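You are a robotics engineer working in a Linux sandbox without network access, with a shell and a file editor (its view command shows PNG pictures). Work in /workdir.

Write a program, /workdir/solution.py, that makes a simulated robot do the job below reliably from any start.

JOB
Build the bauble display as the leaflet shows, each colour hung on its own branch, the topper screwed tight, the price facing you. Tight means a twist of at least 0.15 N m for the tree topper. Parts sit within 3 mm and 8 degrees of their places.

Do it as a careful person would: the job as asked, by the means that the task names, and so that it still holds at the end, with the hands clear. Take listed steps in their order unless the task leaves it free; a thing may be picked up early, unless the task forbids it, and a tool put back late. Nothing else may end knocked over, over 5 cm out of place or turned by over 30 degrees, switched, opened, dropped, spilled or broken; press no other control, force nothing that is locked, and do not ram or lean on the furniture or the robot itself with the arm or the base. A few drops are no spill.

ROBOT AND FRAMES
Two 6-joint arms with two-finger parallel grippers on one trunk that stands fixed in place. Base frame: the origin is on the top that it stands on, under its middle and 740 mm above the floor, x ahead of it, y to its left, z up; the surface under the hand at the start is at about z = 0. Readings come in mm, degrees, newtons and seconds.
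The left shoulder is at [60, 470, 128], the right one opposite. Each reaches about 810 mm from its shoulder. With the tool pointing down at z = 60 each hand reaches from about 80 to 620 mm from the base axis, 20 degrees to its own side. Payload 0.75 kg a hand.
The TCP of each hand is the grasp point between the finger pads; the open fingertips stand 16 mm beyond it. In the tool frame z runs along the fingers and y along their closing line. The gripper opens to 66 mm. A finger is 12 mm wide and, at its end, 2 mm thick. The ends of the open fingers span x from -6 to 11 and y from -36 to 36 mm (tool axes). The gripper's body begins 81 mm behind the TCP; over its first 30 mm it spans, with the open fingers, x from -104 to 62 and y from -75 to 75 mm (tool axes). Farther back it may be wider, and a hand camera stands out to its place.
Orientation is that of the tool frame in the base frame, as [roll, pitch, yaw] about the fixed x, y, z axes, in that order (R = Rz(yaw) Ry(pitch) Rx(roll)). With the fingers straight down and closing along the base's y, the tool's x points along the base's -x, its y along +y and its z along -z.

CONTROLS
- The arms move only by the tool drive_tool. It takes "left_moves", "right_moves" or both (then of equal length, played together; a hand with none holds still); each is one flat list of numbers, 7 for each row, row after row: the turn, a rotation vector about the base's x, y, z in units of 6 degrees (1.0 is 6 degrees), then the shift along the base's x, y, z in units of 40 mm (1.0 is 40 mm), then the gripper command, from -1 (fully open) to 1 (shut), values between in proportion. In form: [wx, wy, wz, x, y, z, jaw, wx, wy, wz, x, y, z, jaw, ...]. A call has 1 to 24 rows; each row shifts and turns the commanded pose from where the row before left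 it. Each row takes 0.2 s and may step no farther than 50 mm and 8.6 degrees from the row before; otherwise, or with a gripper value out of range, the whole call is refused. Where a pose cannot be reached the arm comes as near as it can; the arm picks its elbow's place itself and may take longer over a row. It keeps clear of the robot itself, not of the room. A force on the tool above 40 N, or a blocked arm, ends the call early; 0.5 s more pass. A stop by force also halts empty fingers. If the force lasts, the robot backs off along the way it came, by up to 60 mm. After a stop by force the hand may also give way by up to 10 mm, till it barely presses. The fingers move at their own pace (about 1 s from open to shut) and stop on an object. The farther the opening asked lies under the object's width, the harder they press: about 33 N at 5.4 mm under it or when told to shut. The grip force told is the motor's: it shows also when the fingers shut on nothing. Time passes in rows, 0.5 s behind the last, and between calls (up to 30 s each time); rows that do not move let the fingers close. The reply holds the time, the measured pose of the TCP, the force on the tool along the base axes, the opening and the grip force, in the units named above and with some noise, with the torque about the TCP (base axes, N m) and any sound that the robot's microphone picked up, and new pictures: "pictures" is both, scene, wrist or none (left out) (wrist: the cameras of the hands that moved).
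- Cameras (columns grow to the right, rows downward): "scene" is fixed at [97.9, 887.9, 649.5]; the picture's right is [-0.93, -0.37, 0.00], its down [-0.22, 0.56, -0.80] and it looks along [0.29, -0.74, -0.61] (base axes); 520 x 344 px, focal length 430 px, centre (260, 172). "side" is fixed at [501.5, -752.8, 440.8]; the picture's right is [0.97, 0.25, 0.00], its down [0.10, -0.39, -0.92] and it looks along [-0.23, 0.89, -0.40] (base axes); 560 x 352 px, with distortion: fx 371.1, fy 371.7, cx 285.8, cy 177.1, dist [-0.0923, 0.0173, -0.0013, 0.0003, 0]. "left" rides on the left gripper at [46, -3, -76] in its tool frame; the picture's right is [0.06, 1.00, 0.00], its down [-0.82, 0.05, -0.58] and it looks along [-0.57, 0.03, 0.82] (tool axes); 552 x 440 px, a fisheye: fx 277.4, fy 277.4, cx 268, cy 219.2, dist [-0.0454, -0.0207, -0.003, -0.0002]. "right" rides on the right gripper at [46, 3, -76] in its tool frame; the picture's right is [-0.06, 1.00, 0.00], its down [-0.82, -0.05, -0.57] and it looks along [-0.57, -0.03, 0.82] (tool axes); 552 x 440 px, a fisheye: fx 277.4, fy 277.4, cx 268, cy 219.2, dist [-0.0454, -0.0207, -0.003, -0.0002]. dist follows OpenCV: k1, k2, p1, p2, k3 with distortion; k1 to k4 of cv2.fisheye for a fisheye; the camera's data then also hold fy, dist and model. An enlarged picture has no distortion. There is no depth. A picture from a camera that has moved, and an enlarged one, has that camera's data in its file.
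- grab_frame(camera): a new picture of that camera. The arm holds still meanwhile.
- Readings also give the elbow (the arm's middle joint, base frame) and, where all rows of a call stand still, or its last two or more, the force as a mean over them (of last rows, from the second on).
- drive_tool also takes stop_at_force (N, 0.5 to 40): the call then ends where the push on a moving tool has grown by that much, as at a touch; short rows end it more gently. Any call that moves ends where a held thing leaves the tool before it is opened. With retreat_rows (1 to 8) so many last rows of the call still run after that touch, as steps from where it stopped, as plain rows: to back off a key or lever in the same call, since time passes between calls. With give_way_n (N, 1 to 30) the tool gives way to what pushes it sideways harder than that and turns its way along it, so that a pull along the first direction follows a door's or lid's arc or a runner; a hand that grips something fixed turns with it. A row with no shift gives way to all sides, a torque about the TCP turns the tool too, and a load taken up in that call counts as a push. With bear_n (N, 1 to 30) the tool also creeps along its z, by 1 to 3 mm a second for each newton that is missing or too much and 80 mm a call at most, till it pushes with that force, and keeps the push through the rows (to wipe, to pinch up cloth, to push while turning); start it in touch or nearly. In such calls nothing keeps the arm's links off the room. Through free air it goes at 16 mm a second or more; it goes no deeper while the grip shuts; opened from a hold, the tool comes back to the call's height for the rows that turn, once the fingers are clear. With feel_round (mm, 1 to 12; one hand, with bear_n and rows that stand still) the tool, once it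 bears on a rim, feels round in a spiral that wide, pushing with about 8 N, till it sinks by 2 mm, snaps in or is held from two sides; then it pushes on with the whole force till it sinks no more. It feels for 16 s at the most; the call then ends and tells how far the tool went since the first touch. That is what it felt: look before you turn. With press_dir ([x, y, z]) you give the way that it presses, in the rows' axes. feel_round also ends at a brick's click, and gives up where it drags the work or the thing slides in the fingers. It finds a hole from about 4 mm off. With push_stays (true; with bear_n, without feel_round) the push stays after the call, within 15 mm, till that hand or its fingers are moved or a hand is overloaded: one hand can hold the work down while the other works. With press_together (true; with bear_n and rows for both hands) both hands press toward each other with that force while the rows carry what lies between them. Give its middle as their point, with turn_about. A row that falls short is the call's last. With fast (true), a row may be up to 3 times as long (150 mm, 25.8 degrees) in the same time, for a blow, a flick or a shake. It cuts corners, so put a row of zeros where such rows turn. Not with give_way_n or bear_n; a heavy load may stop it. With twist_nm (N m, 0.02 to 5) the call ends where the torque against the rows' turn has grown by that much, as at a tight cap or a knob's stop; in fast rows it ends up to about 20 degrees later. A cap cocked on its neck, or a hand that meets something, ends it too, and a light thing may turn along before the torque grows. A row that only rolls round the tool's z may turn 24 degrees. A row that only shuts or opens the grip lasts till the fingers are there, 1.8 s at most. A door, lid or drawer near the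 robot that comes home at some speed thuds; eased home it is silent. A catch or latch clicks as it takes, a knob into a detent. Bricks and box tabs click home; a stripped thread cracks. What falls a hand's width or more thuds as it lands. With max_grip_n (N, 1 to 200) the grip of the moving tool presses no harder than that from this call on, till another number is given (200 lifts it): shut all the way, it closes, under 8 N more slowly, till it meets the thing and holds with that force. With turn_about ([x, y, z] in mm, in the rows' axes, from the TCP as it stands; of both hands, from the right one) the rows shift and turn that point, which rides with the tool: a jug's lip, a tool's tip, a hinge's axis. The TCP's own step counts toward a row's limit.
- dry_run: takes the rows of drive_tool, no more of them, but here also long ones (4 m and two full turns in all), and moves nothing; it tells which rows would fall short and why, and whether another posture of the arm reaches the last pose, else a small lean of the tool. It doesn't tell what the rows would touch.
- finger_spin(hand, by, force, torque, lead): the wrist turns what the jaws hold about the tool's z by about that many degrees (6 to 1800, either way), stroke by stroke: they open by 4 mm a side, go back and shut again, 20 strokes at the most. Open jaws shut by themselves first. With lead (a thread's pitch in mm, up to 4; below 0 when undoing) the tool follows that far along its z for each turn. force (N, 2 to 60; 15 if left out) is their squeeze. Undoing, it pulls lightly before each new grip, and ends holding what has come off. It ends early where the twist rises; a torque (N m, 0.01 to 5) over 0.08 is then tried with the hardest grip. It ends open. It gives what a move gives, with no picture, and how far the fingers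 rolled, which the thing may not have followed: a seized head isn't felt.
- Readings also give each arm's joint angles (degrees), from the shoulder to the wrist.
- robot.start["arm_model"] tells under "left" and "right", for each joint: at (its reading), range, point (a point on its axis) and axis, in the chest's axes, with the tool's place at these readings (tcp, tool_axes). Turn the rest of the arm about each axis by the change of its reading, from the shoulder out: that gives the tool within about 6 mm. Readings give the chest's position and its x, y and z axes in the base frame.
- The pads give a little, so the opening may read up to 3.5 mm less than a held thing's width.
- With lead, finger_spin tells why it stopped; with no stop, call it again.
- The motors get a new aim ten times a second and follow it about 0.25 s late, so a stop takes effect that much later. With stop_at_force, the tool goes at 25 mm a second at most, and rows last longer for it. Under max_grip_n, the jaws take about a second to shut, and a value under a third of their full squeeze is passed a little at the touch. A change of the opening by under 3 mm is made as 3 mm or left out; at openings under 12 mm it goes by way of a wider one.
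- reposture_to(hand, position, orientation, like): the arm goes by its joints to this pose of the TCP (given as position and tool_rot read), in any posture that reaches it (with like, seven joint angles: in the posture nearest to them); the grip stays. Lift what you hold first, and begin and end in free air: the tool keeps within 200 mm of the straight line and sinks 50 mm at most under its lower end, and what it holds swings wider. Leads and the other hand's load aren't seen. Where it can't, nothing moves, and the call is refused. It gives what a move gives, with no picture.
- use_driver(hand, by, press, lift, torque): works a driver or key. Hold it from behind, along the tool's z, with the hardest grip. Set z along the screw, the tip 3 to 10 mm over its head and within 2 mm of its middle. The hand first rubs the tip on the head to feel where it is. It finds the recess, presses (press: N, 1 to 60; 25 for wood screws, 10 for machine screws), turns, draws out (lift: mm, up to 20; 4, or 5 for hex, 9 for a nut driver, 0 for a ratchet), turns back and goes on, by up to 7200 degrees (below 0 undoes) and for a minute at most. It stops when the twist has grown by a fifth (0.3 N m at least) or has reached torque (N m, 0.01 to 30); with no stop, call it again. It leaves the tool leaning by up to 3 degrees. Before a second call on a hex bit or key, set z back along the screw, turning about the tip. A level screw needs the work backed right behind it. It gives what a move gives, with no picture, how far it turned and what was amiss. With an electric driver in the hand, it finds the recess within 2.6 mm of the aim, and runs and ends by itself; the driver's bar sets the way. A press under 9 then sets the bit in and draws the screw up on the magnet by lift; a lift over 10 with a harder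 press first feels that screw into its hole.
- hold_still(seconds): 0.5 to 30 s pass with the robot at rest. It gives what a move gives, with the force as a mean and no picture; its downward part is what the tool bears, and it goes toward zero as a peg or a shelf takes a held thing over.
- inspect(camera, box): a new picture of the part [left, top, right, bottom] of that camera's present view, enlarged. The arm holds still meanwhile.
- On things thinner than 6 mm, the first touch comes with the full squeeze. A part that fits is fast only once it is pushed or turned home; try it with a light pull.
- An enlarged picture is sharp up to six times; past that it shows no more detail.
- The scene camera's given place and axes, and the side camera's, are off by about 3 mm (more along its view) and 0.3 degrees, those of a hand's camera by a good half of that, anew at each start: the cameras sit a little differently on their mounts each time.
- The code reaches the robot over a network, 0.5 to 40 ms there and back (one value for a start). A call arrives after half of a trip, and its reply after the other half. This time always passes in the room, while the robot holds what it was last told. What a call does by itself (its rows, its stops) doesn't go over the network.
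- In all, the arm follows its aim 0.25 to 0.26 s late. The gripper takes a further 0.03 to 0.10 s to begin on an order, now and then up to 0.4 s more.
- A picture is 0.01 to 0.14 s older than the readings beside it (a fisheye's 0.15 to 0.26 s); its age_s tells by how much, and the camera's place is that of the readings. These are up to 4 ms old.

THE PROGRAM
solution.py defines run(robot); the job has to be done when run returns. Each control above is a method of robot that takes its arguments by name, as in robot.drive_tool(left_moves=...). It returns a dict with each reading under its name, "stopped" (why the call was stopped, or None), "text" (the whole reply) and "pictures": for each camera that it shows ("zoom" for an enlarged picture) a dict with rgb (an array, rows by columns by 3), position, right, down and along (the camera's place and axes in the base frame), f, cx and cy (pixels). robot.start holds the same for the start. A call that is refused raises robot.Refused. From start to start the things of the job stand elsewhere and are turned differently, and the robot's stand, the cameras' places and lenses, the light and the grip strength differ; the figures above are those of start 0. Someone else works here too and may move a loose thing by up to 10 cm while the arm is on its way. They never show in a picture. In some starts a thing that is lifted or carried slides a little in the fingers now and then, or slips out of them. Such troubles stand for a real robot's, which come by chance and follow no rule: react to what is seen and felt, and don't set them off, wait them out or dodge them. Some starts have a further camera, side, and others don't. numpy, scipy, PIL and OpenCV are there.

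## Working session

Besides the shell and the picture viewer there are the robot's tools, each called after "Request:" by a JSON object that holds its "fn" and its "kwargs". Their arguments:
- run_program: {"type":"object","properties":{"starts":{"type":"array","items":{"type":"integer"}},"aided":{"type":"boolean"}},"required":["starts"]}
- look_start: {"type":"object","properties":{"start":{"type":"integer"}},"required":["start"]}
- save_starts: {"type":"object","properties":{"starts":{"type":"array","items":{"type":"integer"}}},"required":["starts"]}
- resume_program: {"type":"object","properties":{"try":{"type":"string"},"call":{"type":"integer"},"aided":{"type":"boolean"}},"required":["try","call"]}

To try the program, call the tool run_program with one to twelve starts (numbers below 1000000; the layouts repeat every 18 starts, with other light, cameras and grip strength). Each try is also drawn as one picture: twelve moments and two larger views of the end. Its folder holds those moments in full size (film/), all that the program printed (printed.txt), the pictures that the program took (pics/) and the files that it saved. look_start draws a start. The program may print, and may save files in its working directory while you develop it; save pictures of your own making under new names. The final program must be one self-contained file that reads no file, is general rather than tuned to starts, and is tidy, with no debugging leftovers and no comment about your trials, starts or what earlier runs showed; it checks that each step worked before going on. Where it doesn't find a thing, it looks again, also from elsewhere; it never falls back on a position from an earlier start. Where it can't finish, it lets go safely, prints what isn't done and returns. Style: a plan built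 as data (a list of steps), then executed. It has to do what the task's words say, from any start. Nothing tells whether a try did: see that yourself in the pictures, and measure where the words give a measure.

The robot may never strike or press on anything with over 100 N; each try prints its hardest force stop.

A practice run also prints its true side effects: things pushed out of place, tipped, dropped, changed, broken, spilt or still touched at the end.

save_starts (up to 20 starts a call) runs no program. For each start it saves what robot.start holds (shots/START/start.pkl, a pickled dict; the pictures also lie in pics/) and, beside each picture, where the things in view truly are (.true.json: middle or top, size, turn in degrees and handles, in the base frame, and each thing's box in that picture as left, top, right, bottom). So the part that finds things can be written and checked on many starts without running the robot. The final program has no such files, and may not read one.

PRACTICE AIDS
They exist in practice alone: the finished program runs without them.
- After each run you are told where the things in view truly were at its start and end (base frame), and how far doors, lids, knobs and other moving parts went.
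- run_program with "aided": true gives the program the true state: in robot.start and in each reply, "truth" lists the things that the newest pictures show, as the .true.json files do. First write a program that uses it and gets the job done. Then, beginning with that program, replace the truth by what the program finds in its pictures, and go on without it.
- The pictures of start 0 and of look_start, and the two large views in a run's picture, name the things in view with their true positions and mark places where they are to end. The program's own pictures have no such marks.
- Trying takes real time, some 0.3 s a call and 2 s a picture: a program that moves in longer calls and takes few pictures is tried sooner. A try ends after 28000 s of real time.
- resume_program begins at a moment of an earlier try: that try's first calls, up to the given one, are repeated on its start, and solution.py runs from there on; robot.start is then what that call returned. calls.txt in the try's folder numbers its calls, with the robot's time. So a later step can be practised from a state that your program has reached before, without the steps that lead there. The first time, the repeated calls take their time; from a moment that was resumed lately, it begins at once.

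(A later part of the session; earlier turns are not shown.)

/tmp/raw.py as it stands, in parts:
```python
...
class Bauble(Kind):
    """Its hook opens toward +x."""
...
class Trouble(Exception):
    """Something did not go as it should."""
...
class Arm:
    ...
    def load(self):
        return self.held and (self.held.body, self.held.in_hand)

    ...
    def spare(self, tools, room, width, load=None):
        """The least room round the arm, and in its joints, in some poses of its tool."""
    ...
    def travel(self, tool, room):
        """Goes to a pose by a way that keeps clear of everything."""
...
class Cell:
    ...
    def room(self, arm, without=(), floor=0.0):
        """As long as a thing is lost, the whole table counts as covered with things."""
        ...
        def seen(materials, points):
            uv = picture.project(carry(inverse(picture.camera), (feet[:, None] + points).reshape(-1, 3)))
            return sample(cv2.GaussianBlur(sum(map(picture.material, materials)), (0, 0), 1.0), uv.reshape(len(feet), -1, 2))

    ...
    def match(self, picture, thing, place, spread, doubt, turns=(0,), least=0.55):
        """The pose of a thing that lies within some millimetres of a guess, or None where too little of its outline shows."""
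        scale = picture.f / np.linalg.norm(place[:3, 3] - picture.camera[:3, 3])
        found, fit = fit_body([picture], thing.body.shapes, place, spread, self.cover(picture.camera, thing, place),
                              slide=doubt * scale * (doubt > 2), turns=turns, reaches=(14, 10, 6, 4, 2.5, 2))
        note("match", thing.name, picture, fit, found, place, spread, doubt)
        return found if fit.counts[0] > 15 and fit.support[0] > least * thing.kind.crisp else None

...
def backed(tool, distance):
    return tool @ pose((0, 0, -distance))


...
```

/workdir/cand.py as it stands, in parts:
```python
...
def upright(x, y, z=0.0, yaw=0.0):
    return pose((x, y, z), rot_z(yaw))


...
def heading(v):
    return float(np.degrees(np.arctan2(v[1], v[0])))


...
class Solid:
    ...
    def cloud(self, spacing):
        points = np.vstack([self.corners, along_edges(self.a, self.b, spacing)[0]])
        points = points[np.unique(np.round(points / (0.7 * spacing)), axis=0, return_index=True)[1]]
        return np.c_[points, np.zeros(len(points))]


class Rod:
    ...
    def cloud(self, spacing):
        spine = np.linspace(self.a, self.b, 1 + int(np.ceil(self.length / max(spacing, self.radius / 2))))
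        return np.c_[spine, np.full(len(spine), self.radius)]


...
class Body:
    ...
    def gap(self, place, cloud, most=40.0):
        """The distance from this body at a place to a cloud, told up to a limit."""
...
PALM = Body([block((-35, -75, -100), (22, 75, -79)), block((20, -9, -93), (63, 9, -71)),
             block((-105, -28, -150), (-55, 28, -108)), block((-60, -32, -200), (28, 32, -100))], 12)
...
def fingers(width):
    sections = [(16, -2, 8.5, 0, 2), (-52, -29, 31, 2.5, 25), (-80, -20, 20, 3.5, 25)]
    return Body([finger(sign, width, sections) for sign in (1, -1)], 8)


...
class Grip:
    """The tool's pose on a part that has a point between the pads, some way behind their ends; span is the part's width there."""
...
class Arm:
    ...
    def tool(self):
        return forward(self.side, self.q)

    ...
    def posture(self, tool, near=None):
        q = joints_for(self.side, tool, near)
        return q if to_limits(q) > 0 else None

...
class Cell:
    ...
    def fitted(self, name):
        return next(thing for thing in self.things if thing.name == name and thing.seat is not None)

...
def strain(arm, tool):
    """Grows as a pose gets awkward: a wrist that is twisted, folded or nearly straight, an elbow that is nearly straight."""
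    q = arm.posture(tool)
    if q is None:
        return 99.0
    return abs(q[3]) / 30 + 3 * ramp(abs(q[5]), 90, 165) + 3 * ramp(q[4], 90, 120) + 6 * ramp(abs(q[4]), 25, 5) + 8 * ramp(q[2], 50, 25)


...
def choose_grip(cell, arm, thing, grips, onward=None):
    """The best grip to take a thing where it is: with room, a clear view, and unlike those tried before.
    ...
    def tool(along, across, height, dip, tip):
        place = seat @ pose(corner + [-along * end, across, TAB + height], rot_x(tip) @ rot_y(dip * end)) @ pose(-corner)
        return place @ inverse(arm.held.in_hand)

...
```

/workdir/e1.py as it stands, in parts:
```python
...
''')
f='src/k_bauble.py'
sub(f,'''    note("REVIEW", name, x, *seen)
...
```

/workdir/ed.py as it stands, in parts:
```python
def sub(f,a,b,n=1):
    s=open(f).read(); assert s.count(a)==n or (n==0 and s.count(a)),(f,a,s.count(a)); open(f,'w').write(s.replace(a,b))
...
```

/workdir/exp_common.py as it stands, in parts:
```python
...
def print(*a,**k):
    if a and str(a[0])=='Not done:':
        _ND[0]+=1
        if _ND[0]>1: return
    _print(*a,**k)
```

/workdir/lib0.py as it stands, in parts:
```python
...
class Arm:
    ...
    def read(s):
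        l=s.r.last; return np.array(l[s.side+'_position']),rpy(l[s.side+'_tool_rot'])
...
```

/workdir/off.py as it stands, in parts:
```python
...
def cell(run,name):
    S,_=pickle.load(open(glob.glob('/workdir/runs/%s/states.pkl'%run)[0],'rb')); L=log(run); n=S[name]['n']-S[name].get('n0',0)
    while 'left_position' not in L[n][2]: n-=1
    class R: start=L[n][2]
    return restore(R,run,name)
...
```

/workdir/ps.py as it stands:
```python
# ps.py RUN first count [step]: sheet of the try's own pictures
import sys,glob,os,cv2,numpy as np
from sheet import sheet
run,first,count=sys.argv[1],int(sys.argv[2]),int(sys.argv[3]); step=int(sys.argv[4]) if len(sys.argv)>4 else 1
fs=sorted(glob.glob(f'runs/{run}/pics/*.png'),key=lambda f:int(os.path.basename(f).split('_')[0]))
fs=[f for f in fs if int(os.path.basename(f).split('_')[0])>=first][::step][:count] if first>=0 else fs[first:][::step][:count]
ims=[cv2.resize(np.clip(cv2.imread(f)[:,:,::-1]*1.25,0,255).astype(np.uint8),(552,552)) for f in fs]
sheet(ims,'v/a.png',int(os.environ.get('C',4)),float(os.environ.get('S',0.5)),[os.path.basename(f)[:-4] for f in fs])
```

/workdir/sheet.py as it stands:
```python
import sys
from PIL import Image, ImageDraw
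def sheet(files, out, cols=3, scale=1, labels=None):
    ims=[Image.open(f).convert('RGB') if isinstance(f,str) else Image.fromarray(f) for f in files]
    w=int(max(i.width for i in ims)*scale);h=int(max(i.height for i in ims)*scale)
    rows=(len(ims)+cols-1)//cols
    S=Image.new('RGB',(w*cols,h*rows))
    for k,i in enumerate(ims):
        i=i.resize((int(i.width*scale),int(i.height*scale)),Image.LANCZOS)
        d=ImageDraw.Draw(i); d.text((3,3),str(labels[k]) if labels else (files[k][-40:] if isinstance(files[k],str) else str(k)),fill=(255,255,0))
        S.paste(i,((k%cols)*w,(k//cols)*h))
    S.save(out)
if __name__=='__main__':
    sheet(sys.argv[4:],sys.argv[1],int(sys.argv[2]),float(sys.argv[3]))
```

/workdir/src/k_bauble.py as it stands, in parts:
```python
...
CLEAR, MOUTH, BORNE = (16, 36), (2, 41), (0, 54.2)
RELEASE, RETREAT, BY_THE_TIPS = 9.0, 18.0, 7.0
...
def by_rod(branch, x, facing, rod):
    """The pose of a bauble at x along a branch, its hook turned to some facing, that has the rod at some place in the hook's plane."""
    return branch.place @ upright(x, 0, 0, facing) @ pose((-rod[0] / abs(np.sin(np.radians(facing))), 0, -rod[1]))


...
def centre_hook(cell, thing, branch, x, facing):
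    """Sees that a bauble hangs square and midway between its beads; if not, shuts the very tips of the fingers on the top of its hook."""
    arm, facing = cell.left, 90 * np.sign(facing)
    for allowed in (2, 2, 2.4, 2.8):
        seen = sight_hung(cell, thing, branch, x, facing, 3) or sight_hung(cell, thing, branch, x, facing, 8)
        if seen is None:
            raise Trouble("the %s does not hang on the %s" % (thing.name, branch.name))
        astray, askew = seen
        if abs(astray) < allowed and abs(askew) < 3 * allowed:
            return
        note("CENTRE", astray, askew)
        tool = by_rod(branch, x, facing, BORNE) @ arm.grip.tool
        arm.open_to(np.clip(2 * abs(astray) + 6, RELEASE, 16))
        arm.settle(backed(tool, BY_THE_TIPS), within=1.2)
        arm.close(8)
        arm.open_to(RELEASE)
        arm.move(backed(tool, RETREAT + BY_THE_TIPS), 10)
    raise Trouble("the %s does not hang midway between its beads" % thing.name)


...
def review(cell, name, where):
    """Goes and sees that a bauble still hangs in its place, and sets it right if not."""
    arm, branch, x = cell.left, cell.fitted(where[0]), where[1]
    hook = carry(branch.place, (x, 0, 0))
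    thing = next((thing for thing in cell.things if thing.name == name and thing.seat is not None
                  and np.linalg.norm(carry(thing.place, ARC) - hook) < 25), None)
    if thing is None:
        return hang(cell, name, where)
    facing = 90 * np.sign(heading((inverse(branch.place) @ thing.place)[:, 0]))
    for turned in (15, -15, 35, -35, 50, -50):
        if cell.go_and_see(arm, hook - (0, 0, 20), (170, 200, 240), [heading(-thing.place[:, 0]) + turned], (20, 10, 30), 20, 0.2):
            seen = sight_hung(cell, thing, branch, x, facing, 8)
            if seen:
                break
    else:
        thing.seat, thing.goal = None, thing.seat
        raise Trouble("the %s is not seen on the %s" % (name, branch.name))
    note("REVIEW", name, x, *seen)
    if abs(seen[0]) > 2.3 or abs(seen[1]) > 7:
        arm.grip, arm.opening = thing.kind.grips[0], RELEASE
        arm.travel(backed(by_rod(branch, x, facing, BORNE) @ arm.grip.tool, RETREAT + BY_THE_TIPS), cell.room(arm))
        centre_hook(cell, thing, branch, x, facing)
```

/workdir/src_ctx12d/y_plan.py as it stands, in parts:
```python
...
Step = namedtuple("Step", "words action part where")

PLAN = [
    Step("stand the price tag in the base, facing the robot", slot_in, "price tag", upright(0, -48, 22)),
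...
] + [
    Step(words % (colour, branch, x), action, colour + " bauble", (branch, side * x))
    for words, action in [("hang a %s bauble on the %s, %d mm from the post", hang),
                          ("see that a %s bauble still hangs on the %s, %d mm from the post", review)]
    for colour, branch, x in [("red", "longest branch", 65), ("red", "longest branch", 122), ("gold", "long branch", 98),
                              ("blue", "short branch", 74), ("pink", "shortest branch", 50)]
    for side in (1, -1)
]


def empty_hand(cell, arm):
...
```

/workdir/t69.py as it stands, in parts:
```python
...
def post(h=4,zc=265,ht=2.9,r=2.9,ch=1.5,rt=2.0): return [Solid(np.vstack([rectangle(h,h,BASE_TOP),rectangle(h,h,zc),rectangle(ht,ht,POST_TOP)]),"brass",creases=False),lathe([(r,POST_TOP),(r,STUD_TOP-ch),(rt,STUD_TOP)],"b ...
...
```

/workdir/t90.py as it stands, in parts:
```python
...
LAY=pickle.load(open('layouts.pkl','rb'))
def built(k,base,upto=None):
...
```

```bash
cd /workdir; python - <<'E'
from ed import sub
f='src/k_bauble.py'
sub(f,'''    for allowed in (2, 2, 2.4, 2.8):''','''    for allowed in (1.6, 2, 2.4, 2.8):''')
sub(f,'''abs(askew) < 3 * allowed:''','''abs(askew) < 3 + 1.7 * allowed:''')
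sub(f,'''RELEASE, 16))''','''RELEASE, 20))''')
sub(f,'''    """Goes and sees that a bauble still hangs in its place, and sets it right if not."""''','''    """Goes and sees that a bauble still hangs in its place. One that has crept is set right, if the hand still has room there."""''')
sub(f,'''    if abs(seen[0]) > 2.3 or abs(seen[1]) > 7:
        arm.grip, arm.opening = thing.kind.grips[0], RELEASE
        arm.travel(backed(by_rod(branch, x, facing, BORNE) @ arm.grip.tool, RETREAT + BY_THE_TIPS), cell.room(arm))
        centre_hook(cell, thing, branch, x, facing)
''','''    tools = [backed(by_rod(branch, x, facing, BORNE) @ Bauble.grips[0].tool, BY_THE_TIPS + back) for back in (RETREAT, 0)]
    if np.any(np.abs(seen) > (1.8, 6.5)) and arm.spare(tools, cell.room(arm, [thing, branch]), RELEASE) > -3:
        arm.grip, arm.opening = Bauble.grips[0], RELEASE
        arm.travel(tools[0], cell.room(arm))
        centre_hook(cell, thing, branch, x, facing)
    elif np.any(np.abs(seen) > (3, 8)):
        raise Trouble("there is no room to set the %s right" % name)
''')
f='src/y_plan.py'
sub(f,'''] + [
    Step(words % (colour, branch, x), action, colour + " bauble", (branch, side * x))
    for words, action in [("hang a %s bauble on the %s, %d mm from the post", hang),
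                          ("see that a %s bauble still hangs on the %s, %d mm from the post", review)]
    for colour, branch, x in [("red", "longest branch", 65), ("red", "longest branch", 122), ("gold", "long branch", 98),
                              ("blue", "short branch", 74), ("pink", "shortest branch", 50)]
    for side in (1, -1)
]
''','''    *in_pairs("hang", hang, BAUBLES[:3]),
    # The upper baubles will bar the hand's way to the inner red ones.
    *in_pairs("check", review, BAUBLES[:1]),
    *in_pairs("hang", hang, BAUBLES[3:]),
    *in_pairs("check", review, BAUBLES),
]
''')
sub(f,'''PLAN = [''','''BAUBLES = [("red", "longest branch", 65), ("red", "longest branch", 122), ("gold", "long branch", 98),
           ("blue", "short branch", 74), ("pink", "shortest branch", 50)]


def in_pairs(verb, action, baubles):
    """The steps for some pairs of baubles, which hang to either side of the post."""
    return [Step("%s a %s bauble on the %s, %d mm from the post" % (verb, colour, branch, x), action, colour + " bauble", (branch, side * x))
            for colour, branch, x in baubles for side in (1, -1)]


PLAN = [''')
E
cat res.py full.py exp_common.py; cat > t101.py <<'E'
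import glob,re,numpy as np
for f in sorted(glob.glob('runs/0[45]*/notes.txt')):
    L=open(f).read().split('\n'); d=[];tw=[]
    for l in L:
        m=re.match(r'\d+ gap (\S+) \[(.*)\]',l)
        if m: d.append(float(m[2].split()[5]))
        m=re.match(r'\d+ stroke \[(.*?)\]',l)
        if m: tw.append(max(map(float,m[1].split())))
    if len(d)>8: print(f[5:-10],'%5.1f |'%sum(d),' '.join('%2.0f'%-v for v in d),'|',' '.join('%.1f'%t for t in tw[-4:]))
E
python t101.py
```

```text
RES=('049_start3533','s7'); UPTO=11
def run(robot):
    robot=Rec(robot)
    try:
        c=restore(robot,*RES); n=0 if RES[1]=='ready' else int(RES[1][1:])
        if n==0: c.leaflet = pose((max(0, c.loose("price tag")[0].place[0, 3] + 40 - LEAFLET.low[0]), 0, 0))
        del PLAN[UPTO:]; build(c,list(PLAN[n:]))
    except Exception: print(traceback.format_exc()[-700:])
    finally: save(robot)
def run(robot):
    robot=Rec(robot)
    try: build(Cell(robot),list(PLAN))
    except Exception: print(traceback.format_exc()[-700:])
    finally: save(robot)

import pickle,sys,time,traceback
LOG=[]
class Rec:
    def __init__(s,robot): s.r=robot; s.start=robot.start; s.Refused=robot.Refused; LOG.append(('start',{},robot.start))
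    def __getattr__(s,n):
        def f(**k):
            r=getattr(s.r,n)(**k); LOG.append((n,k,{a:b for a,b in r.items() if a not in('pictures','truth')}))
            return r
        return f
np.set_printoptions(precision=1,suppress=True,linewidth=200)
MATCHES=[]; PICS=[]; FITS=[]; STATES={}; LAST=[None]; BASECALL=[0]
_pi=Picture.__init__
def _rec(self,data,tint,camera=None,cover=()):
    _pi(self,data,tint,camera,cover); self.index=len(PICS); PICS.append((dict(data,rgb=cv2.imencode('.jpg',data['rgb'],[1,94,cv2.IMWRITE_JPEG_SAMPLING_FACTOR,cv2.IMWRITE_JPEG_SAMPLING_FACTOR_444])[1]),tint,self.camera,[(p,m) for s,p,m in cover],LAST[0]))
Picture.__init__=_rec
_call=Cell.call
def _c(self,control,**k):
    r=_call(self,control,**k); LAST[0]=(control,k.get('camera'),self.reply['left_grip_width'],self.reply['right_grip_width'],len(LOG)-1); return r
Cell.call=_c
NOTES=open('notes.txt','w')
def ncall(): return BASECALL[0]+len(LOG)-1
def note(*a):
    out=[]
    if a[0]=='match': MATCHES.append((a[2].index,a[1],a[4],a[5],a[6],a[7]))
    if a[0]=='match': a=(a[0],a[1],[a[2]],a[3],difference(a[4],a[5]))
    if a[0]=='post': a=(a[0],a[1],a[2],difference(a[3],a[4]))
    for x in a:
        if isinstance(x,list) and x and isinstance(x[0],Picture): out.append('pic'+','.join(str(p.index) for p in x))
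        elif isinstance(x,Fit):
            out.append('sup '+','.join('%.2f/%d'%sc for sc in zip(x.support,x.counts))); i=0
            for o,pl in zip(getattr(x,'outlines',[]),x.places(x.x)):
                if len(o.uv): FITS.append((o.picture.index,o.pixels(pl),x.found[i:i+len(o.uv)])); i+=len(o.uv)
        elif isinstance(x,float): out.append('%.1f'%x)
        elif isinstance(x,(list,np.ndarray)): out.append('['+' '.join('%.1f'%v for v in np.ravel(x))+']')
        else: out.append(str(x))
    print(ncall(),*out,file=NOTES,flush=True)
def state(c):
    return dict(leaflet=c.leaflet,base=c.base,things=[(t.place,t.in_hand,t.seat) for t in c.things],more=[(t.home,t.goal) for t in c.things],n=ncall(),n0=BASECALL[0],
        arms={a.side:dict(offsets=a.offsets,opening=a.opening,pinch=a.pinch,grip=a.grip and dict(tool=a.grip.tool,span=a.grip.span,opening=a.grip.opening),aim=a.aim,trail=(a.trail.push.copy(),a.trail.state.copy(),a.trail.doubt.copy()),tint=a.tint,mount=a.mount,told_mount=a.told_mount,held=a.held and c.things.index(a.held)) for a in (c.left,c.right)})
def mark(c,name): STATES[name]=state(c); note('== mark',name)
def restore(robot,run,name):
    import glob
    S,first=pickle.load(open(glob.glob('/workdir/runs/%s/states.pkl'%run)[0],'rb')); S=S[name]
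    Cell.prepare=lambda s:None
    now=robot.start; robot.start=first; c=Cell(robot); c.reply=now; BASECALL[0]=S['n']
    c.base=S['base']; c.leaflet=S.get('leaflet',pose())
    for t,x in zip(c.things,S.get('more',[])): t.home,t.goal=x
    for t,x in zip(c.things,S['things']): t.place,t.in_hand,t.seat=x
    for a in (c.left,c.right):
        d=dict(S['arms'][a.side]); tr=d.pop('trail'); a.trail.push,a.trail.state,a.trail.doubt=tr if tr[1].shape==(18,) else (tr[0],np.r_[tr[1].T.ravel(),np.zeros(6)],a.trail.doubt); g=d.pop('grip',None); a.grip=g and type('G',(),g)(); a.__dict__.update(d); a.held=None if a.held is None else c.things[a.held]; a.read=read_joints(a.side,now)
    return c
def save(robot,extra=None):
    pickle.dump(LOG,open('log.pkl','wb')); pickle.dump((PICS,dict(extra or {},fits=FITS,matches=MATCHES)),open('pics.pkl','wb')); pickle.dump((STATES,robot.start),open('states.pkl','wb'))
def named(c,name): return [t for t in c.things if t.name==name and t.seat is None]
_ND=[0]
_print=print
def print(*a,**k):
    if a and str(a[0])=='Not done:':
        _ND[0]+=1
        if _ND[0]>1: return
    _print(*a,**k)
040_start1801  -5.6 |  0  0 -0  0  0  0  0 -0  0  0  0 -0  0  0 -0  4  1 | 1.3 1.1 1.2 5.4
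040_start1912  -4.8 |  0  0  0  0  0  0  0  0 -0  0  0  0  0  0  0  3  1 | 0.9 1.0 1.9 3.7
040_start2133  -3.2 | -0  0 -0  0  0  0  0  0  0  0  0  0  0  0  0  3  1 | 1.2 1.7 1.6 3.5
040_start2248  -6.7 |  0  0 -0 -0 -0  0  0  0  0  0  1  0  0  0  0  3  1 | 1.3 1.4 1.5 3.4
040_start2357  -4.6 |  0  0  0  0  0 -0  0 -0 -0  0  0  0 -0 -0  0  3  1 | 0.4 0.6 1.6 4.8
040_start2454  -2.2 | -0 -0  0  0  0 -0  0  0  0  0  0  0 -0 -0  0  2  0 | 0.7 0.7 1.1 3.4
040_start2564  -5.4 |  0  0 -0  0  0  0 -0  0 -0  0  0  0 -0  0  0  4  2 | 0.8 1.1 2.0 6.6
040_start2676  -3.8 | -0  0  0  0  0 -0  0  0  0  0  0 -0  0 -0  0  2  1 | 1.4 0.8 2.4 3.5
040_start2786  -8.2 | -0 -0  0  0 -0  0 -0  0  0  0 -0  0  0 -0  0  3  5 | 0.8 1.0 1.8 4.5
040_start2895  -4.3 |  0 -0  0  0 -0  0 -0  0  0  0  0 -0  0  0  0  3  1 | 0.4 0.6 0.8 3.3
046_start2786  -3.8 | -0  0  0 -0  0 -0  0  0  0  0  0  0  0  0  0  4  0 | 1.5 1.5 2.4 3.3
049_start3204  -2.4 | -0  0  0  0  0  0 -0  0  0  0 -0  0  0  0 -0  3 | 0.9 0.6 0.8 3.4
049_start3314  -5.8 |  0  0  0  0  0  0  0  0  0  0  0  0  0  0  0  3  2 | 1.1 0.9 1.1 4.3
049_start3423  -5.3 |  0  1  0  0  0  0  0  0  0  0  0  0  0  0  0  2  1 | 0.7 0.9 1.4 3.6
049_start3643  -6.7 | -0  0  0  0  0 -0  0  0  0  0  0  0  0  0  0  4  2 | 0.8 0.8 0.7 3.8
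049_start3754  -9.4 | -0  0 -0  0 -0  0 -0  0  0  0  0  0 -0  0 -0  4  3  2  0 | 1.4 2.8 2.8 3.9
049_start3863 -19.2 | -0  0 -0  1  0 -0  0  1  0  1  1  1  2  0  0  4  9 | 1.0 0.9 1.0 4.5
049_start3973  -3.1 | -0 -0 -0  0 -0  0 -0 -0 -0  0 -0 -0  0  0  0  0 -0  0  3 | 3.1 3.1 3.0 3.8
049_start4069  -7.2 |  0  0 -0 -0 -0 -0  0  0  0  0 -0  0  0 -0  0  4  2 | 0.5 0.5 1.8 3.7
049_start4180  -3.6 |  0 -0  0 -0  0  0  0 -0 -0  0  0  0  0  0  0  2  1 | 0.5 1.0 2.8 4.8
049_start4293 -10.3 | -0  0  0  0  0  0  0  0  0 -0  0  0 -0  0  0  3  6 | 0.6 0.6 0.9 3.5
049_start4408  -3.1 |  0  0  0  0 -0  0 -0 -0 -0 -0  0  0  0  0  0  2  0 | 0.4 0.9 2.0 4.0
053_start4616  -4.6 | -0  0  0  0  0  0 -0  0  0  0  0  0  0  0  0  2  3 | 0.6 0.8 0.8 4.4
053_start4728  -2.9 | -0 -0  0  0  0  0  0  0 -0  0 -0 -0  0  0  0  2  0 | 0.4 0.5 1.6 4.1
053_start5258 -10.1 |  0  0  0  0  0  0  0  0  0  0  0  0  0  0  0  4  4 | 0.5 0.6 0.9 6.4
053_start5807  -9.9 | -0 -0  0  0  0  0  0  0  0  0  0  0  0  2  0  4  3 | 0.4 0.8 1.9 3.7
053_start5917  -4.2 | -0  0  0 -0 -0  0  0 -0  0  0  0 -0  0  0 -0  1  3 | 1.1 0.9 1.4 3.6
053_start6013  -5.4 |  0 -0 -0  0  0  0  0  0 -0  0  0 -0  0  0  0  4  1 | 1.0 0.8 1.3 3.6
053_start6124  -5.2 |  0  0  0  0  0 -0  0 -0  0  0  0  0  0  0  0  2  1 | 0.7 0.7 2.2 3.7
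053_start6237  -5.8 | -0  0  0  0  0  0  1  0  0  0  0  0  0  0  1  3  0 | 0.5 0.5 0.7 3.9
053_start6352 -18.6 | -0  2  0 -0 -0  1  0  1 -0  0  0  0  0  0  2  5  8 | 0.7 0.9 0.6 4.0
053_start6450  -4.6 | -0  0 -0  0  0  0  0 -0  0  0 -0 -0  0  0 -0  2  3 | 1.1 1.0 1.9 3.7
053_start6566  -4.6 | -0  0  0  0  0  0  0  0  0 -0 -0  0 -0  0  0  2  2 | 1.7 1.6 1.6 4.3
053_start6675  -4.0 |  0  0  0  0  0 -0  0  0  0  0  0  0  0  0  0  3  0 | 0.9 1.0 1.8 3.6
055_start8206 -20.8 | -0  0 -0  0  0  0  0 -0  0  0  0  2 -0  0  0  4 12  4 | 0.9 1.5 3.0 3.9
055_start8311  -5.4 | -0  0  0  0 -0 -0 -0 -0  0  0 -0  0 -0 -0  0  4  2 | 1.3 1.1 1.4 3.4
055_start8408  -4.5 | -0 -0  0 -0  0  0  0  0 -0  0  0  0  0 -0  0  3  1 | 0.4 0.8 1.3 3.5
055_start8530 -13.2 | -0  0 -0  0 -0 -0  0 -0  0  0 -0  0 -0  0  0  4 10 | 0.9 0.7 0.6 3.8
```

```bash
cd /workdir; python - <<'E'
import glob,json,os,numpy as np
fs=sorted(glob.glob('runs/056_start9659/pics/*_zoom.json'),key=lambda f:int(os.path.basename(f).split('_')[0]))
for f in fs:
    n=int(os.path.basename(f).split('_')[0])
    if 540<n<880:
        d=json.load(open(f)); print(n,d['position'],round(np.degrees(np.arctan2(d['right'][1],d['right'][0])),1),end=' | ')
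E
C=6 S=0.45 python ps.py 056_start9659 660 18
```

```text
550 [235.5, 190.3, 319.5] 77.2 | 555 [172.7, -45.8, 75.9] 112.0 | 560 [233.8, -27.3, 40.9] 117.3 | 569 [241.3, -18.5, 75.7] 116.5 | 575 [307.8, -103.3, 74.5] -120.9 | 587 [184.6, 71.3, 142.3] 20.4 | 593 [186.5, 37.4, 85.1] 26.4 | 601 [190.4, 30.5, 113.6] 26.6 | 607 [306.8, 228.9, 362.4] 45.7 | 610 [281.4, 205.3, 359.1] 45.9 | 617 [280.3, 227.1, 360.8] 45.8 | 622 [261.4, 165.5, 370.6] 86.4 | 645 [361.9, 237.9, 345.2] -5.6 | 659 [361.3, 237.4, 342.8] -5.7 | 672 [360.0, 236.7, 345.5] -5.2 | 686 [362.2, 240.3, 344.3] -5.3 | 699 [361.5, 237.6, 343.6] -5.5 | 713 [360.3, 237.4, 344.2] -5.2 | 726 [362.2, 238.3, 343.9] -5.8 | 740 [361.8, 238.6, 341.7] -5.0 | 753 [362.5, 237.4, 343.2] -6.0 | 767 [362.0, 235.2, 343.8] -6.3 | 780 [359.0, 236.0, 341.4] -5.7 | 794 [359.3, 236.8, 341.2] -5.7 | 807 [356.6, 235.4, 340.8] -5.5 | 821 [354.0, 234.8, 342.1] -5.6 | 834 [355.1, 235.2, 341.9] -5.5 | 847 [355.5, 235.6, 341.7] -5.5 | 860 [333.2, 231.9, 339.4] 11.1 | 866 [298.4, 344.8, 363.4] 12.2 | 869 [242.0, 605.9, 147.2] -3.1 | 874 [241.2, 588.1, 129.6] -3.9 | 
```

View /workdir/v/a.png

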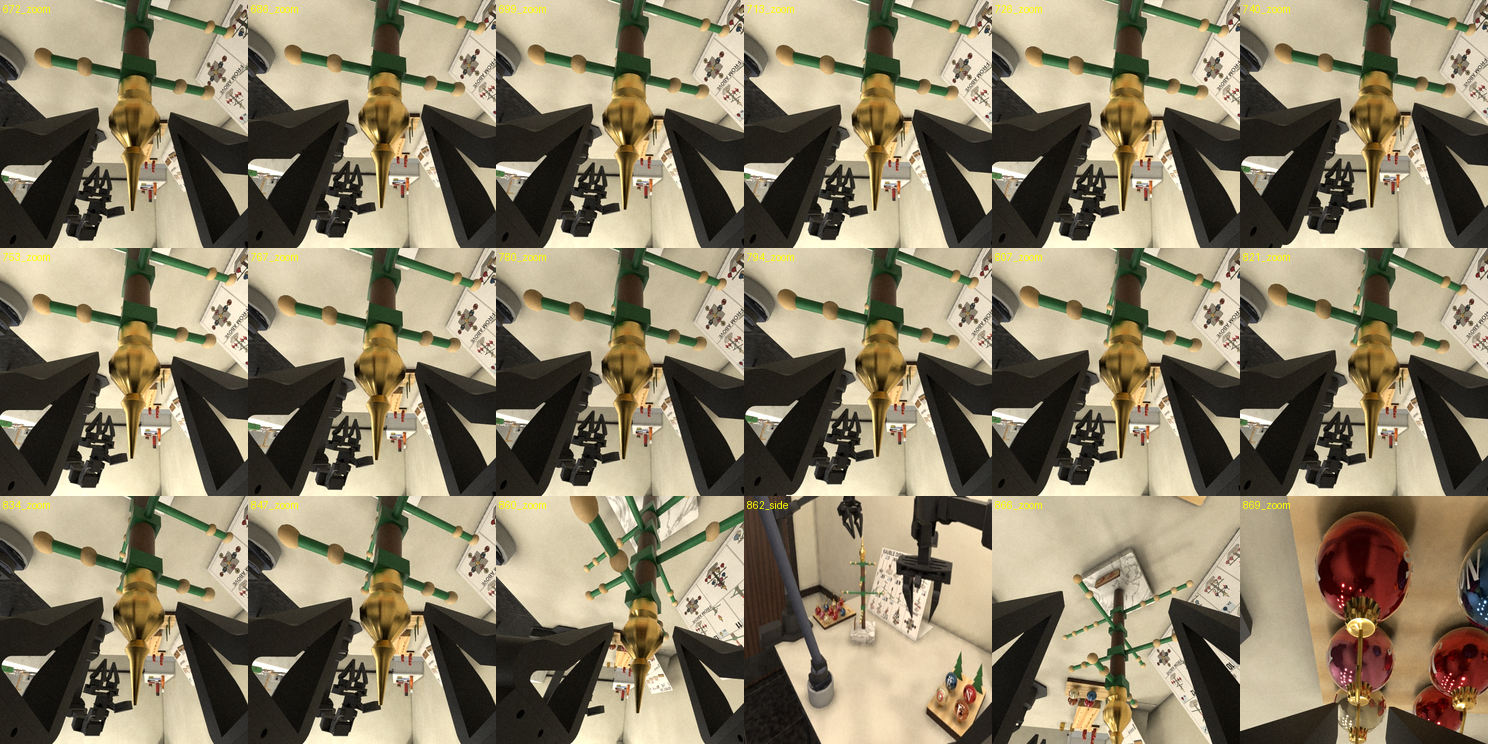

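```bash
cd /workdir; sed -n 1,120p src/g_hands.py; grep -n "deep_grips" -B3 -A2 src/d_models.py
```

```text
# ---------------------------------------------------------------- taking and putting down

def strain(arm, tool):
    """Grows as a pose gets awkward: a wrist that is twisted, folded or nearly straight, an elbow that is nearly straight."""
    q = arm.posture(tool)
    if q is None:
        return 99.0
    return abs(q[3]) / 30 + 3 * ramp(abs(q[5]), 90, 165) + 3 * ramp(q[4], 90, 120) + 6 * ramp(abs(q[4]), 25, 5) + 8 * ramp(q[2], 50, 25)


def stretched(arm, tool):
    """Whether the arm would be nearly straight, or too short, for a pose."""
    q = joints_for(arm.side, tool)
    return q is None or q[2] < 38


def backed(tool, distance):
    return tool @ pose((0, 0, -distance))


def lowest(tool, opening):
    """The height of the hand's lowest point."""
    return carry(tool, np.vstack([PALM.cloud[:, :3], fingers(round(opening)).cloud[:, :3]]))[:, 2].min()


def standoff(thing, tool):
    """The pose from which the fingers go straight in, with their tips just higher than the thing."""
    cloud = thing.body.cloud_at(thing.place)
    rise = (cloud[:, 2] + cloud[:, 3]).max() + 12 - carry(tool, PAD)[2]
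    return backed(tool, float(np.clip(rise / max(0.3, -tool[2, 2]), 38, 85)))


def choose_grip(cell, arm, thing, grips, onward=None):
    """The best grip to take a thing where it is: with room, a clear view, and unlike those tried before.

    onward(thing, grip) tells the room for what follows.
    """
    room, rated = cell.room(arm, [thing], -12), []
    points = thing.body.cloud[np.linalg.norm(thing.body.cloud[:, :3], axis=1) < 60, :3]
    for flip, grip in product(thing.kind.flips, grips):
        place = thing.place @ flip
        tool = place @ grip.tool
        if lowest(tool, grip.opening) < 0:
            continue
        gap = arm.spare([tool, standoff(thing, tool), shifted(tool, [0, 0, 40])], room, grip.opening)
        if gap > 1 and onward:
            gap = min(gap, onward(thing, grip))
        if gap > 1:
            camera = backed(tool, 25) @ arm.mount
            view = in_sight(camera[:3, 3], carry(place, points), [(*part, 1.0) for part in cell.cover(camera, thing, place)]).mean()
            stale = sum(ramp(np.linalg.norm(difference(tool, tried)[3:]), 45, 0) for tried in thing.tried)
            rated.append((min(gap, 12) + 12 * view - 5 * stale - strain(arm, tool) / 2 - 0.002 * len(rated), grip, place))
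    if not rated:
        return None
    _, grip, thing.place = max(rated, key=lambda entry: entry[0])
    return grip


def take(cell, arm, thing, grip):
    """One attempt to take a thing. Tells whether the hand has it; if not, its place is known anew."""
    known, arm.grip, arm.opening = thing.place, grip, grip.opening
    start = standoff(thing, known @ grip.tool)
    arm.travel(start, cell.room(arm))
    thing.tried.append(start)
    for doubt, moved, back, within in ((min(24, 3 + 7 * len(thing.tried)), 12, 14, 3), (4, 20, 0, 1.8)):
        if not cell.see(arm, thing, doubt):
            break
        if np.linalg.norm(difference(thing.place, known) * [1, 1, 1, 2, 2, 0.5]) > moved:
            thing.tried.pop()
            arm.retrace()
            return False
        if np.linalg.norm(arm.settle(backed(thing.place @ grip.tool, back), within=within)) > within + 4:
            note("BLOCKED", difference(arm.tool, backed(thing.place @ grip.tool, back)))
            break
    else:
        if lift(cell, arm, thing):
            return True
    arm.move(start)
    cell.find_again(thing, arm, known[:3, 3])
    return False


def lift(cell, arm, thing):
    """Shuts the hand on a thing and lifts it. Tells whether it came along; if not, the hand is open again."""
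    place, tool = thing.place, thing.place @ arm.grip.tool
    arm.close()
    note("take", thing.name, carry(tool, PAD) - carry(arm.tool, PAD), arm.width)
    if not arm.pinches():
        arm.open_to(arm.grip.opening)
        return False
    if np.linalg.norm(difference(place, thing.home) * [1, 1, 1, 5, 5, 1]) < 20:
        thing.home = place
    arm.held, arm.taken, arm.trace = thing, place, []
    thing.in_hand, thing.place = inverse(arm.tool) @ place, None
    arm.move(shifted(tool, [0, 0, 40]), 10)
    if not (cell.see_in_hand(arm) or arm.width > 0.3):
        arm.move(tool, 10)
        arm.release(place)
    arm.trace = []
    return arm.held is thing


def check_grip(cell, arm, picture=None):
    if not (arm.pinches() and cell.see_in_hand(arm, picture)):
        raise BadGrip(arm)


def pick(cell, arm, thing, grips, onward=None):
    """Takes a thing by the best of some grips. Tells False where none of them will do."""
    for _ in range(6):
        grip = choose_grip(cell, arm, thing, grips, onward)
        if grip is None:
            return False
        if take(cell, arm, thing, grip):
            return True
    raise Trouble("the %s hand does not get hold of the %s" % (arm.side, thing.name))


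99-        rod = [(side * x, 0, 0) for side in (1, -1) for x in (20, *hangers)]
100-        self.probes = [("green", 0.9, np.vstack([rectangle(8, 8, 3), rod])), ("wood", 0.9, beads)]
101-        self.grips = [Grip(24, (-5, 0, 3.5), 0, 47, 6, frame=end) for end in self.symmetries]
102:        self.deep_grips = [Grip(24, (0, 0, 0), 0, 48, 11, frame=end) for end in self.symmetries]
103-        self.loose_grips = [Grip(24, (0, 0, 3.5), 0, tilt, 6, frame=end) for end in self.symmetries for tilt in (0, 15, 30, 45)]
104-        self.loose_grips += [Grip(2 * ROD, (x, 0, 0), 0, tilt, 2.5, frame=end @ pose(R=rot_x(aside)))
```

```bash
cd /workdir; cat > t102.py <<'E'
from t90 import *
def f(k):
    b=LAY[k][0]; y0=heading(b[:,0]); res=[]
    for d in (-20,-32):
        c=built(k,upright(*b[:2,3],0,y0+d)); arm=c.left; br=c.fitted('short branch')
        g=choose_grip(c,arm,br,br.kind.deep_grips)
        if g is None: res.append('none'); continue
        room=c.room(arm,[br])
        res.append('%4.1f %4.1f az %4d strain %s'%(arm.spare([br.place@g.tool],room,g.opening),arm.spare([backed(br.place@g.tool,45)],room,g.opening),heading((br.place@g.tool)[:,2]),[round(strain(arm,br.place@upright(0,0,0,a)@g.tool)) for a in (0,-d/2,-d+3)]))
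    return '%2d %4d '%(k,y0)+' | '.join(res)
if __name__=='__main__':
    from multiprocessing import Pool
    for r in Pool(2).imap(f,range(18)): print(r,flush=True)
E
export OMP_NUM_THREADS=1 OPENBLAS_NUM_THREADS=1; SRC=cand.py python t102.py; sed -n 150,242p src/g_hands.py
```

```text
 0  -82 none | none
 1  -95 none | none
 2 -107 none | none
 3 -105 none | none
 4  -90 none | none
 5  -85 none | none
 6  -81 none | none
 7  -83 none | none
 8  -78 none | none
 9  -94 none | none
10  -84 none | none
11 -104 none | none
12  -90 none | none
13  -72 none | none
14  -90 none | none
15  -90 none | none
16 -128 none | none
17  -93 none | none
        best = (rating, place) if rating > best[0] + 2 else best
    return best[1]


def from_above(place):
    """The grips on a ball at some place in which the fingers point downward and close about level."""
    return [grip for grip in Bauble.loose_grips if place[2] @ grip.tool[:, 2] < -0.62 and abs(place[2] @ grip.tool[:, 1]) < 0.25]


def clear_of_hook(grip):
    wire = np.c_[WIRE, np.where(WIRE[:, 2] < HOOK[0, 2], 7, 1)]
    return min(fingers(width).gap(grip.tool, wire) for width in (grip.span, grip.opening)) > 3


def nesting(cell, thing):
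    """For a bauble that the left hand holds by its ball, a function of its pose in the hand.

    It tells how near to upright the hand can leave it in its seat in the tray, in degrees, and in which pose.
    """
    arm, home, room = cell.left, thing.home, cell.room(cell.left, [thing])
    tools = np.array([tool for grip in from_above(home) for tool in [home @ grip.tool]
                      if arm.spare([tool, backed(tool, 45), shifted(tool, [0, 0, 40])], room, grip.opening) > 3])

    def best(in_hand):
        places = tools.reshape(-1, 4, 4) @ in_hand
        costs = [np.linalg.norm(difference(place, home)[3:] * [1, 1, 0.3]) for place in places]
        return next(((costs[k], places[k]) for k in np.argsort(costs) if min(room.gaps(thing.body, places[k])) > 3), (np.inf, home))

    return best


def resting_place(cell, arm):
    """Where to leave what a hand holds: in the tray that it came from, else standing on the table, else lying there as it lay."""
    thing, kind = arm.held, arm.held.kind
    if arm.grip in Bauble.loose_grips:
        return pose(thing.home[:3, 3], nesting(cell, thing)(thing.in_hand)[1][:3, :3])
    if isinstance(kind, (Bauble, Tag)):
        return thing.home
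    for rest, grips in ((kind.standing[0], kind.grips), (pose(R=arm.taken[:3, :3]), kind.loose_grips)):
        cloud = kind.body.cloud_at(rest)
        place = handy_place(cell, arm, shifted(rest, [0, 0, -(cloud[:, 2] - cloud[:, 3]).min()]), grips)
        if place is not None:
            return place
    raise Trouble("there is no room to put down the " + thing.name)


def put_down(cell, arm):
    thing, arm.held.goal, place = arm.held, None, resting_place(cell, arm)
    note("dry", arm.side[0], thing.name, place[:2, 3].round(), round(heading(place[:, 0])), round(lean(place)))
    arm.travel(shifted(place, [0, 0, 35]) @ inverse(thing.in_hand), cell.room(arm))
    cell.see_in_hand(arm)
    arm.settle(shifted(place, [0, 0, 5]) @ inverse(thing.in_hand), within=2)
    arm.move(shifted(place, [0, 0, -1.5]) @ inverse(thing.in_hand), 3, free=False)
    let_go(arm, place)
    if isinstance(thing.kind, Bauble):
        cell.find_again(thing, arm, place[:3, 3])


def stand_up(cell, thing):
    """Takes a bauble by its ball and sets it in the tray, as upright as one grip allows. Tells whether it could."""
    best = nesting(cell, thing)
    costs = {grip: best(inverse(grip.tool))[0] for grip in from_above(thing.place) if clear_of_hook(grip)}
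    for worst in (8, 16, 30, 45, 60, 80, 100):
        if pick(cell, cell.left, thing, [grip for grip in costs if costs[grip] < worst]):
            put_down(cell, cell.left)
            return True
    return False


def relay(cell, thing):
    """Has either hand put a thing where the left one can take it well. Tells whether one could."""
    if isinstance(thing.kind, Bauble):
        return stand_up(cell, thing)
    hands = ((cell.right, cell.left), (cell.left, cell.right))[::1 if thing.place[1, 3] < 50 else -1]
    for grips, (arm, other) in product((thing.kind.loose_grips, thing.kind.lying_grips), hands):
        cell.park(other)
        if pick(cell, arm, thing, grips):
            put_down(cell, arm)
            cell.park(cell.right)
            thing.tried = []
            return True
    return False


def fetch(cell, name, onward=None):
    """Gets a loose thing of some name into the left hand, unless it has one, and tells which."""
    left = cell.left
    for _ in range(6):
        if left.held or any(pick(cell, left, thing, thing.kind.grips, onward) for thing in cell.loose(name)):
            return left.held
        if not any(relay(cell, thing) for thing in cell.loose(name)):
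            break
    raise Trouble("there is no room to take the " + name)
```

```bash
cd /workdir; cat > t103.py <<'E'
from t90 import *
def f(k):
    b=LAY[k][0]; y0=heading(b[:,0]); res=[]
    for name in ('short branch','shortest branch'):
      for d in (-20,-32):
        c=built(k,upright(*b[:2,3],0,y0+d)); arm=c.left; br=c.fitted(name); room=c.room(arm,[br]); row=[]
        for tilt in (55,60,65,70,75,80):
            best=-99
            for end in br.kind.symmetries:
                g=Grip(24,(0,0,0),0,tilt,11,frame=end); tool=br.place@g.tool
                if tool[2,2]>0: continue
                own=min(fingers(w).gap(g.tool,br.body.cloud[np.abs(br.body.cloud[:,0])>14]) for w in (24,42)); own=min(own,PALM.gap(g.tool,br.body.cloud))
                best=max(best,min(own,arm.spare([tool,backed(tool,45)],room,g.opening),*[20*(arm.posture(br.place@upright(0,0,0,a)@g.tool) is not None)-5 for a in (0,-d)]))
            row.append('%3d'%best)
        res.append(' '.join(row))
    return '%2d %4d '%(k,y0)+' | '.join(res)
if __name__=='__main__':
    from multiprocessing import Pool
    for r in Pool(2).imap(f,range(18)): print(r,flush=True)
E
export OMP_NUM_THREADS=1 OPENBLAS_NUM_THREADS=1; SRC=cand.py python t103.py
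```

```text
 0  -82  -1  -5  -8 -11 -11  -7 |  -1  -5  -8 -11 -11  -7 |   6   7   7   7   7   7 |   6   7   7   7   7   7
 1  -95  -1  -5  -8 -11 -11  -7 |  -1  -5  -8 -11 -11  -7 |   6   7   7   7   7   7 |   6   7   7   7   7   7
 2 -107  -1  -5  -8 -11 -11  -7 |  -1  -5  -8 -11 -11  -7 |   6   7   7   7   7   7 |   6   7   7   7   7   7
 3 -105  -1  -5  -8 -11 -11  -7 |  -1  -5  -8 -11 -11  -7 |   6   7   7   7   7   7 |   6   7   7   7   7   7
 4  -90  -1  -5  -8 -11 -11  -7 |  -1  -5  -8 -11 -11  -7 |   6   7   7   7   7   7 |   6   7   7   7   7   7
 5  -85  -1  -5  -8 -11 -11  -7 |  -1  -5  -8 -11 -11  -7 |   6   7   7   7   7   7 |   6   7   7   7   7   7
 6  -81  -1  -5  -8 -11 -11  -7 |  -1  -5  -8 -11 -11  -7 |   6   7   7   7   7   7 |   6   7   7   7   7   7
 7  -83  -1  -5  -8 -11 -11  -7 |  -1  -5  -8 -11 -11  -7 |   6   7   7   7   7   7 |   6   7   7   7   7   7
 8  -78  -1  -5  -8 -11 -11  -7 |  -1  -5  -8 -11 -11  -7 |   6   7   7   7   7   7 |   6   7   7   7   7   7
 9  -94  -1  -5  -8 -11 -11  -7 |  -1  -5  -8 -11 -11  -7 |   6   7   7   7   7   7 |   6   7   7   7   7   7
10  -84  -1  -5  -8 -11 -11  -7 |  -1  -5  -8 -11 -11  -7 |   6   7   7   7   7   7 |   6   7   7   7   7   7
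11 -104  -1  -5  -8 -11 -11  -7 |  -1  -5  -8 -11 -11  -7 |   6   7   7   7   7   7 |   6   7   7   7   7 -99
12  -90  -1  -5  -8 -11 -11  -7 |  -1  -5  -8 -11 -11  -7 |   6   7   7   7   7   7 |   6   7   7   7   7   7
13  -72  -1  -5  -8 -11 -11  -7 |  -1  -5  -8 -11 -11  -7 |   6   7   7   7   7   7 |   6   7   7   7   7   7
14  -90  -1  -5  -8 -11 -11  -7 |  -1  -5  -8 -11 -11  -7 |   6   7   7   7   7   7 |   6   7   7   7   7   7
15  -90  -1  -5  -8 -11 -11  -7 |  -1  -5  -8 -11 -11  -7 |   6   7   7   7   7   7 |   6   7   7   7   7   7
16 -128  -1  -5  -8 -11 -11  -7 |  -1  -5  -8 -11 -11  -7 |   6   7   7   7   7   7 |   6   7   7   7   7   7
17  -93  -1  -5  -8 -11 -11  -7 |  -1  -5  -8 -11 -11  -7 |   6   7   7   7   7   7 |   6   7   7   7   7   7
```

```bash
cd /workdir; cat runs/056_start10205/printed.txt; ls runs/056_start10205/pics | grep png | sort -n | head -60 | tr '\n' ' '; sed -n 100,200p runs/056_start10205/calls.txt | awk '{printf "%s:%s:%s ", $1, $2, substr($4,1,1)}'; C=6 S=0.45 python ps.py 056_start10205 105 24
```

```text
slide on the long sleeve: the long sleeve sticks on the post
slide on the long sleeve: the long sleeve does not sit well in the left hand
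000_left.png 000_right.png 000_scene.png 000_side.png 003_scene.png 006_zoom.png 010_zoom.png 013_zoom.png 017_zoom.png 021_zoom.png 024_zoom.png 028_zoom.png 032_zoom.png 035_zoom.png 039_zoom.png 043_zoom.png 046_zoom.png 050_zoom.png 053_zoom.png 057_zoom.png 062_zoom.png 066_zoom.png 069_zoom.png 073_zoom.png 076_zoom.png 082_zoom.png 092_zoom.png 097_zoom.png 106_zoom.png 115_zoom.png 118_zoom.png 141_zoom.png 146_zoom.png 152_zoom.png 160_zoom.png 169_zoom.png 173_zoom.png 218_scene.png 222_zoom.png 223_scene.png 226_zoom.png 230_zoom.png 242_zoom.png 247_zoom.png 256_zoom.png 261_zoom.png 265_zoom.png 284_zoom.png 289_zoom.png 294_zoom.png 302_zoom.png 307_zoom.png 320_zoom.png 325_zoom.png 333_zoom.png 341_zoom.png 344_zoom.png 359_zoom.png 365_zoom.png 370_zoom.png 100:136.8:d 101:137.8:d 102:138.5:d 103:140.3:d 104:141.6:d 105:144.6:d 106:146.9:d 107:148.9:d 108:151.6:d 109:153.6:d 110:154.5:d 111:156.3:d 112:157.7:d 113:159.4:d 114:162.8:d 115:164.1:d 116:165.5:d 117:166.7:h 118:166.7:i 119:168.3:d 120:170.3:d 121:172.2:d 122:173.5:h 123:173.5:i 124:174.9:d 125:175.7:d 126:176.4:d 127:177.6:h 128:177.7:i 129:178.5:d 130:179.2:d 131:179.9:d 132:180.9:d 133:181.8:d 134:183.6:d 135:184.8:h 136:184.9:i 137:190.9:d 138:193.1:d 139:194.6:d 140:196.2:d 141:197.5:d 142:198.7:d 143:199.9:h 144:199.9:i 145:201.3:d 146:202.6:h 147:202.6:i 148:203.8:d 149:204.6:d 150:206.3:d 151:207.9:d 152:211.1:d 153:214.2:d 154:216.9:d 155:219.7:d 156:222.5:d 157:223.8:d 158:225.6:d 159:226.9:d 160:229.9:d 161:233.6:d 162:237.4:d 163:241.1:d 164:244.9:d 165:249.2:d 166:253.0:d 167:254.1:d 168:255.5:d 169:256.6:d 170:257.8:d 171:258.9:d 172:260.1:d 173:261.4:d 174:262.6:d 175:263.9:d 176:265.1:d 177:266.4:d 178:268.2:d 179:269.9:d 180:271.7:d 181:273.4:d 182:274.4:d 183:275.3:d 184:276.1:d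 185:277.2:d 186:279.1:d 187:279.2:g 188:280.8:d 189:283.2:d 190:284.4:h 191:284.4:i 192:284.6:g 193:285.9:d 194:287.2:h 195:287.2:i 196:293.4:d 197:296.7:d 198:298.0:h 199:298.0:i 200:300.2:d 
```

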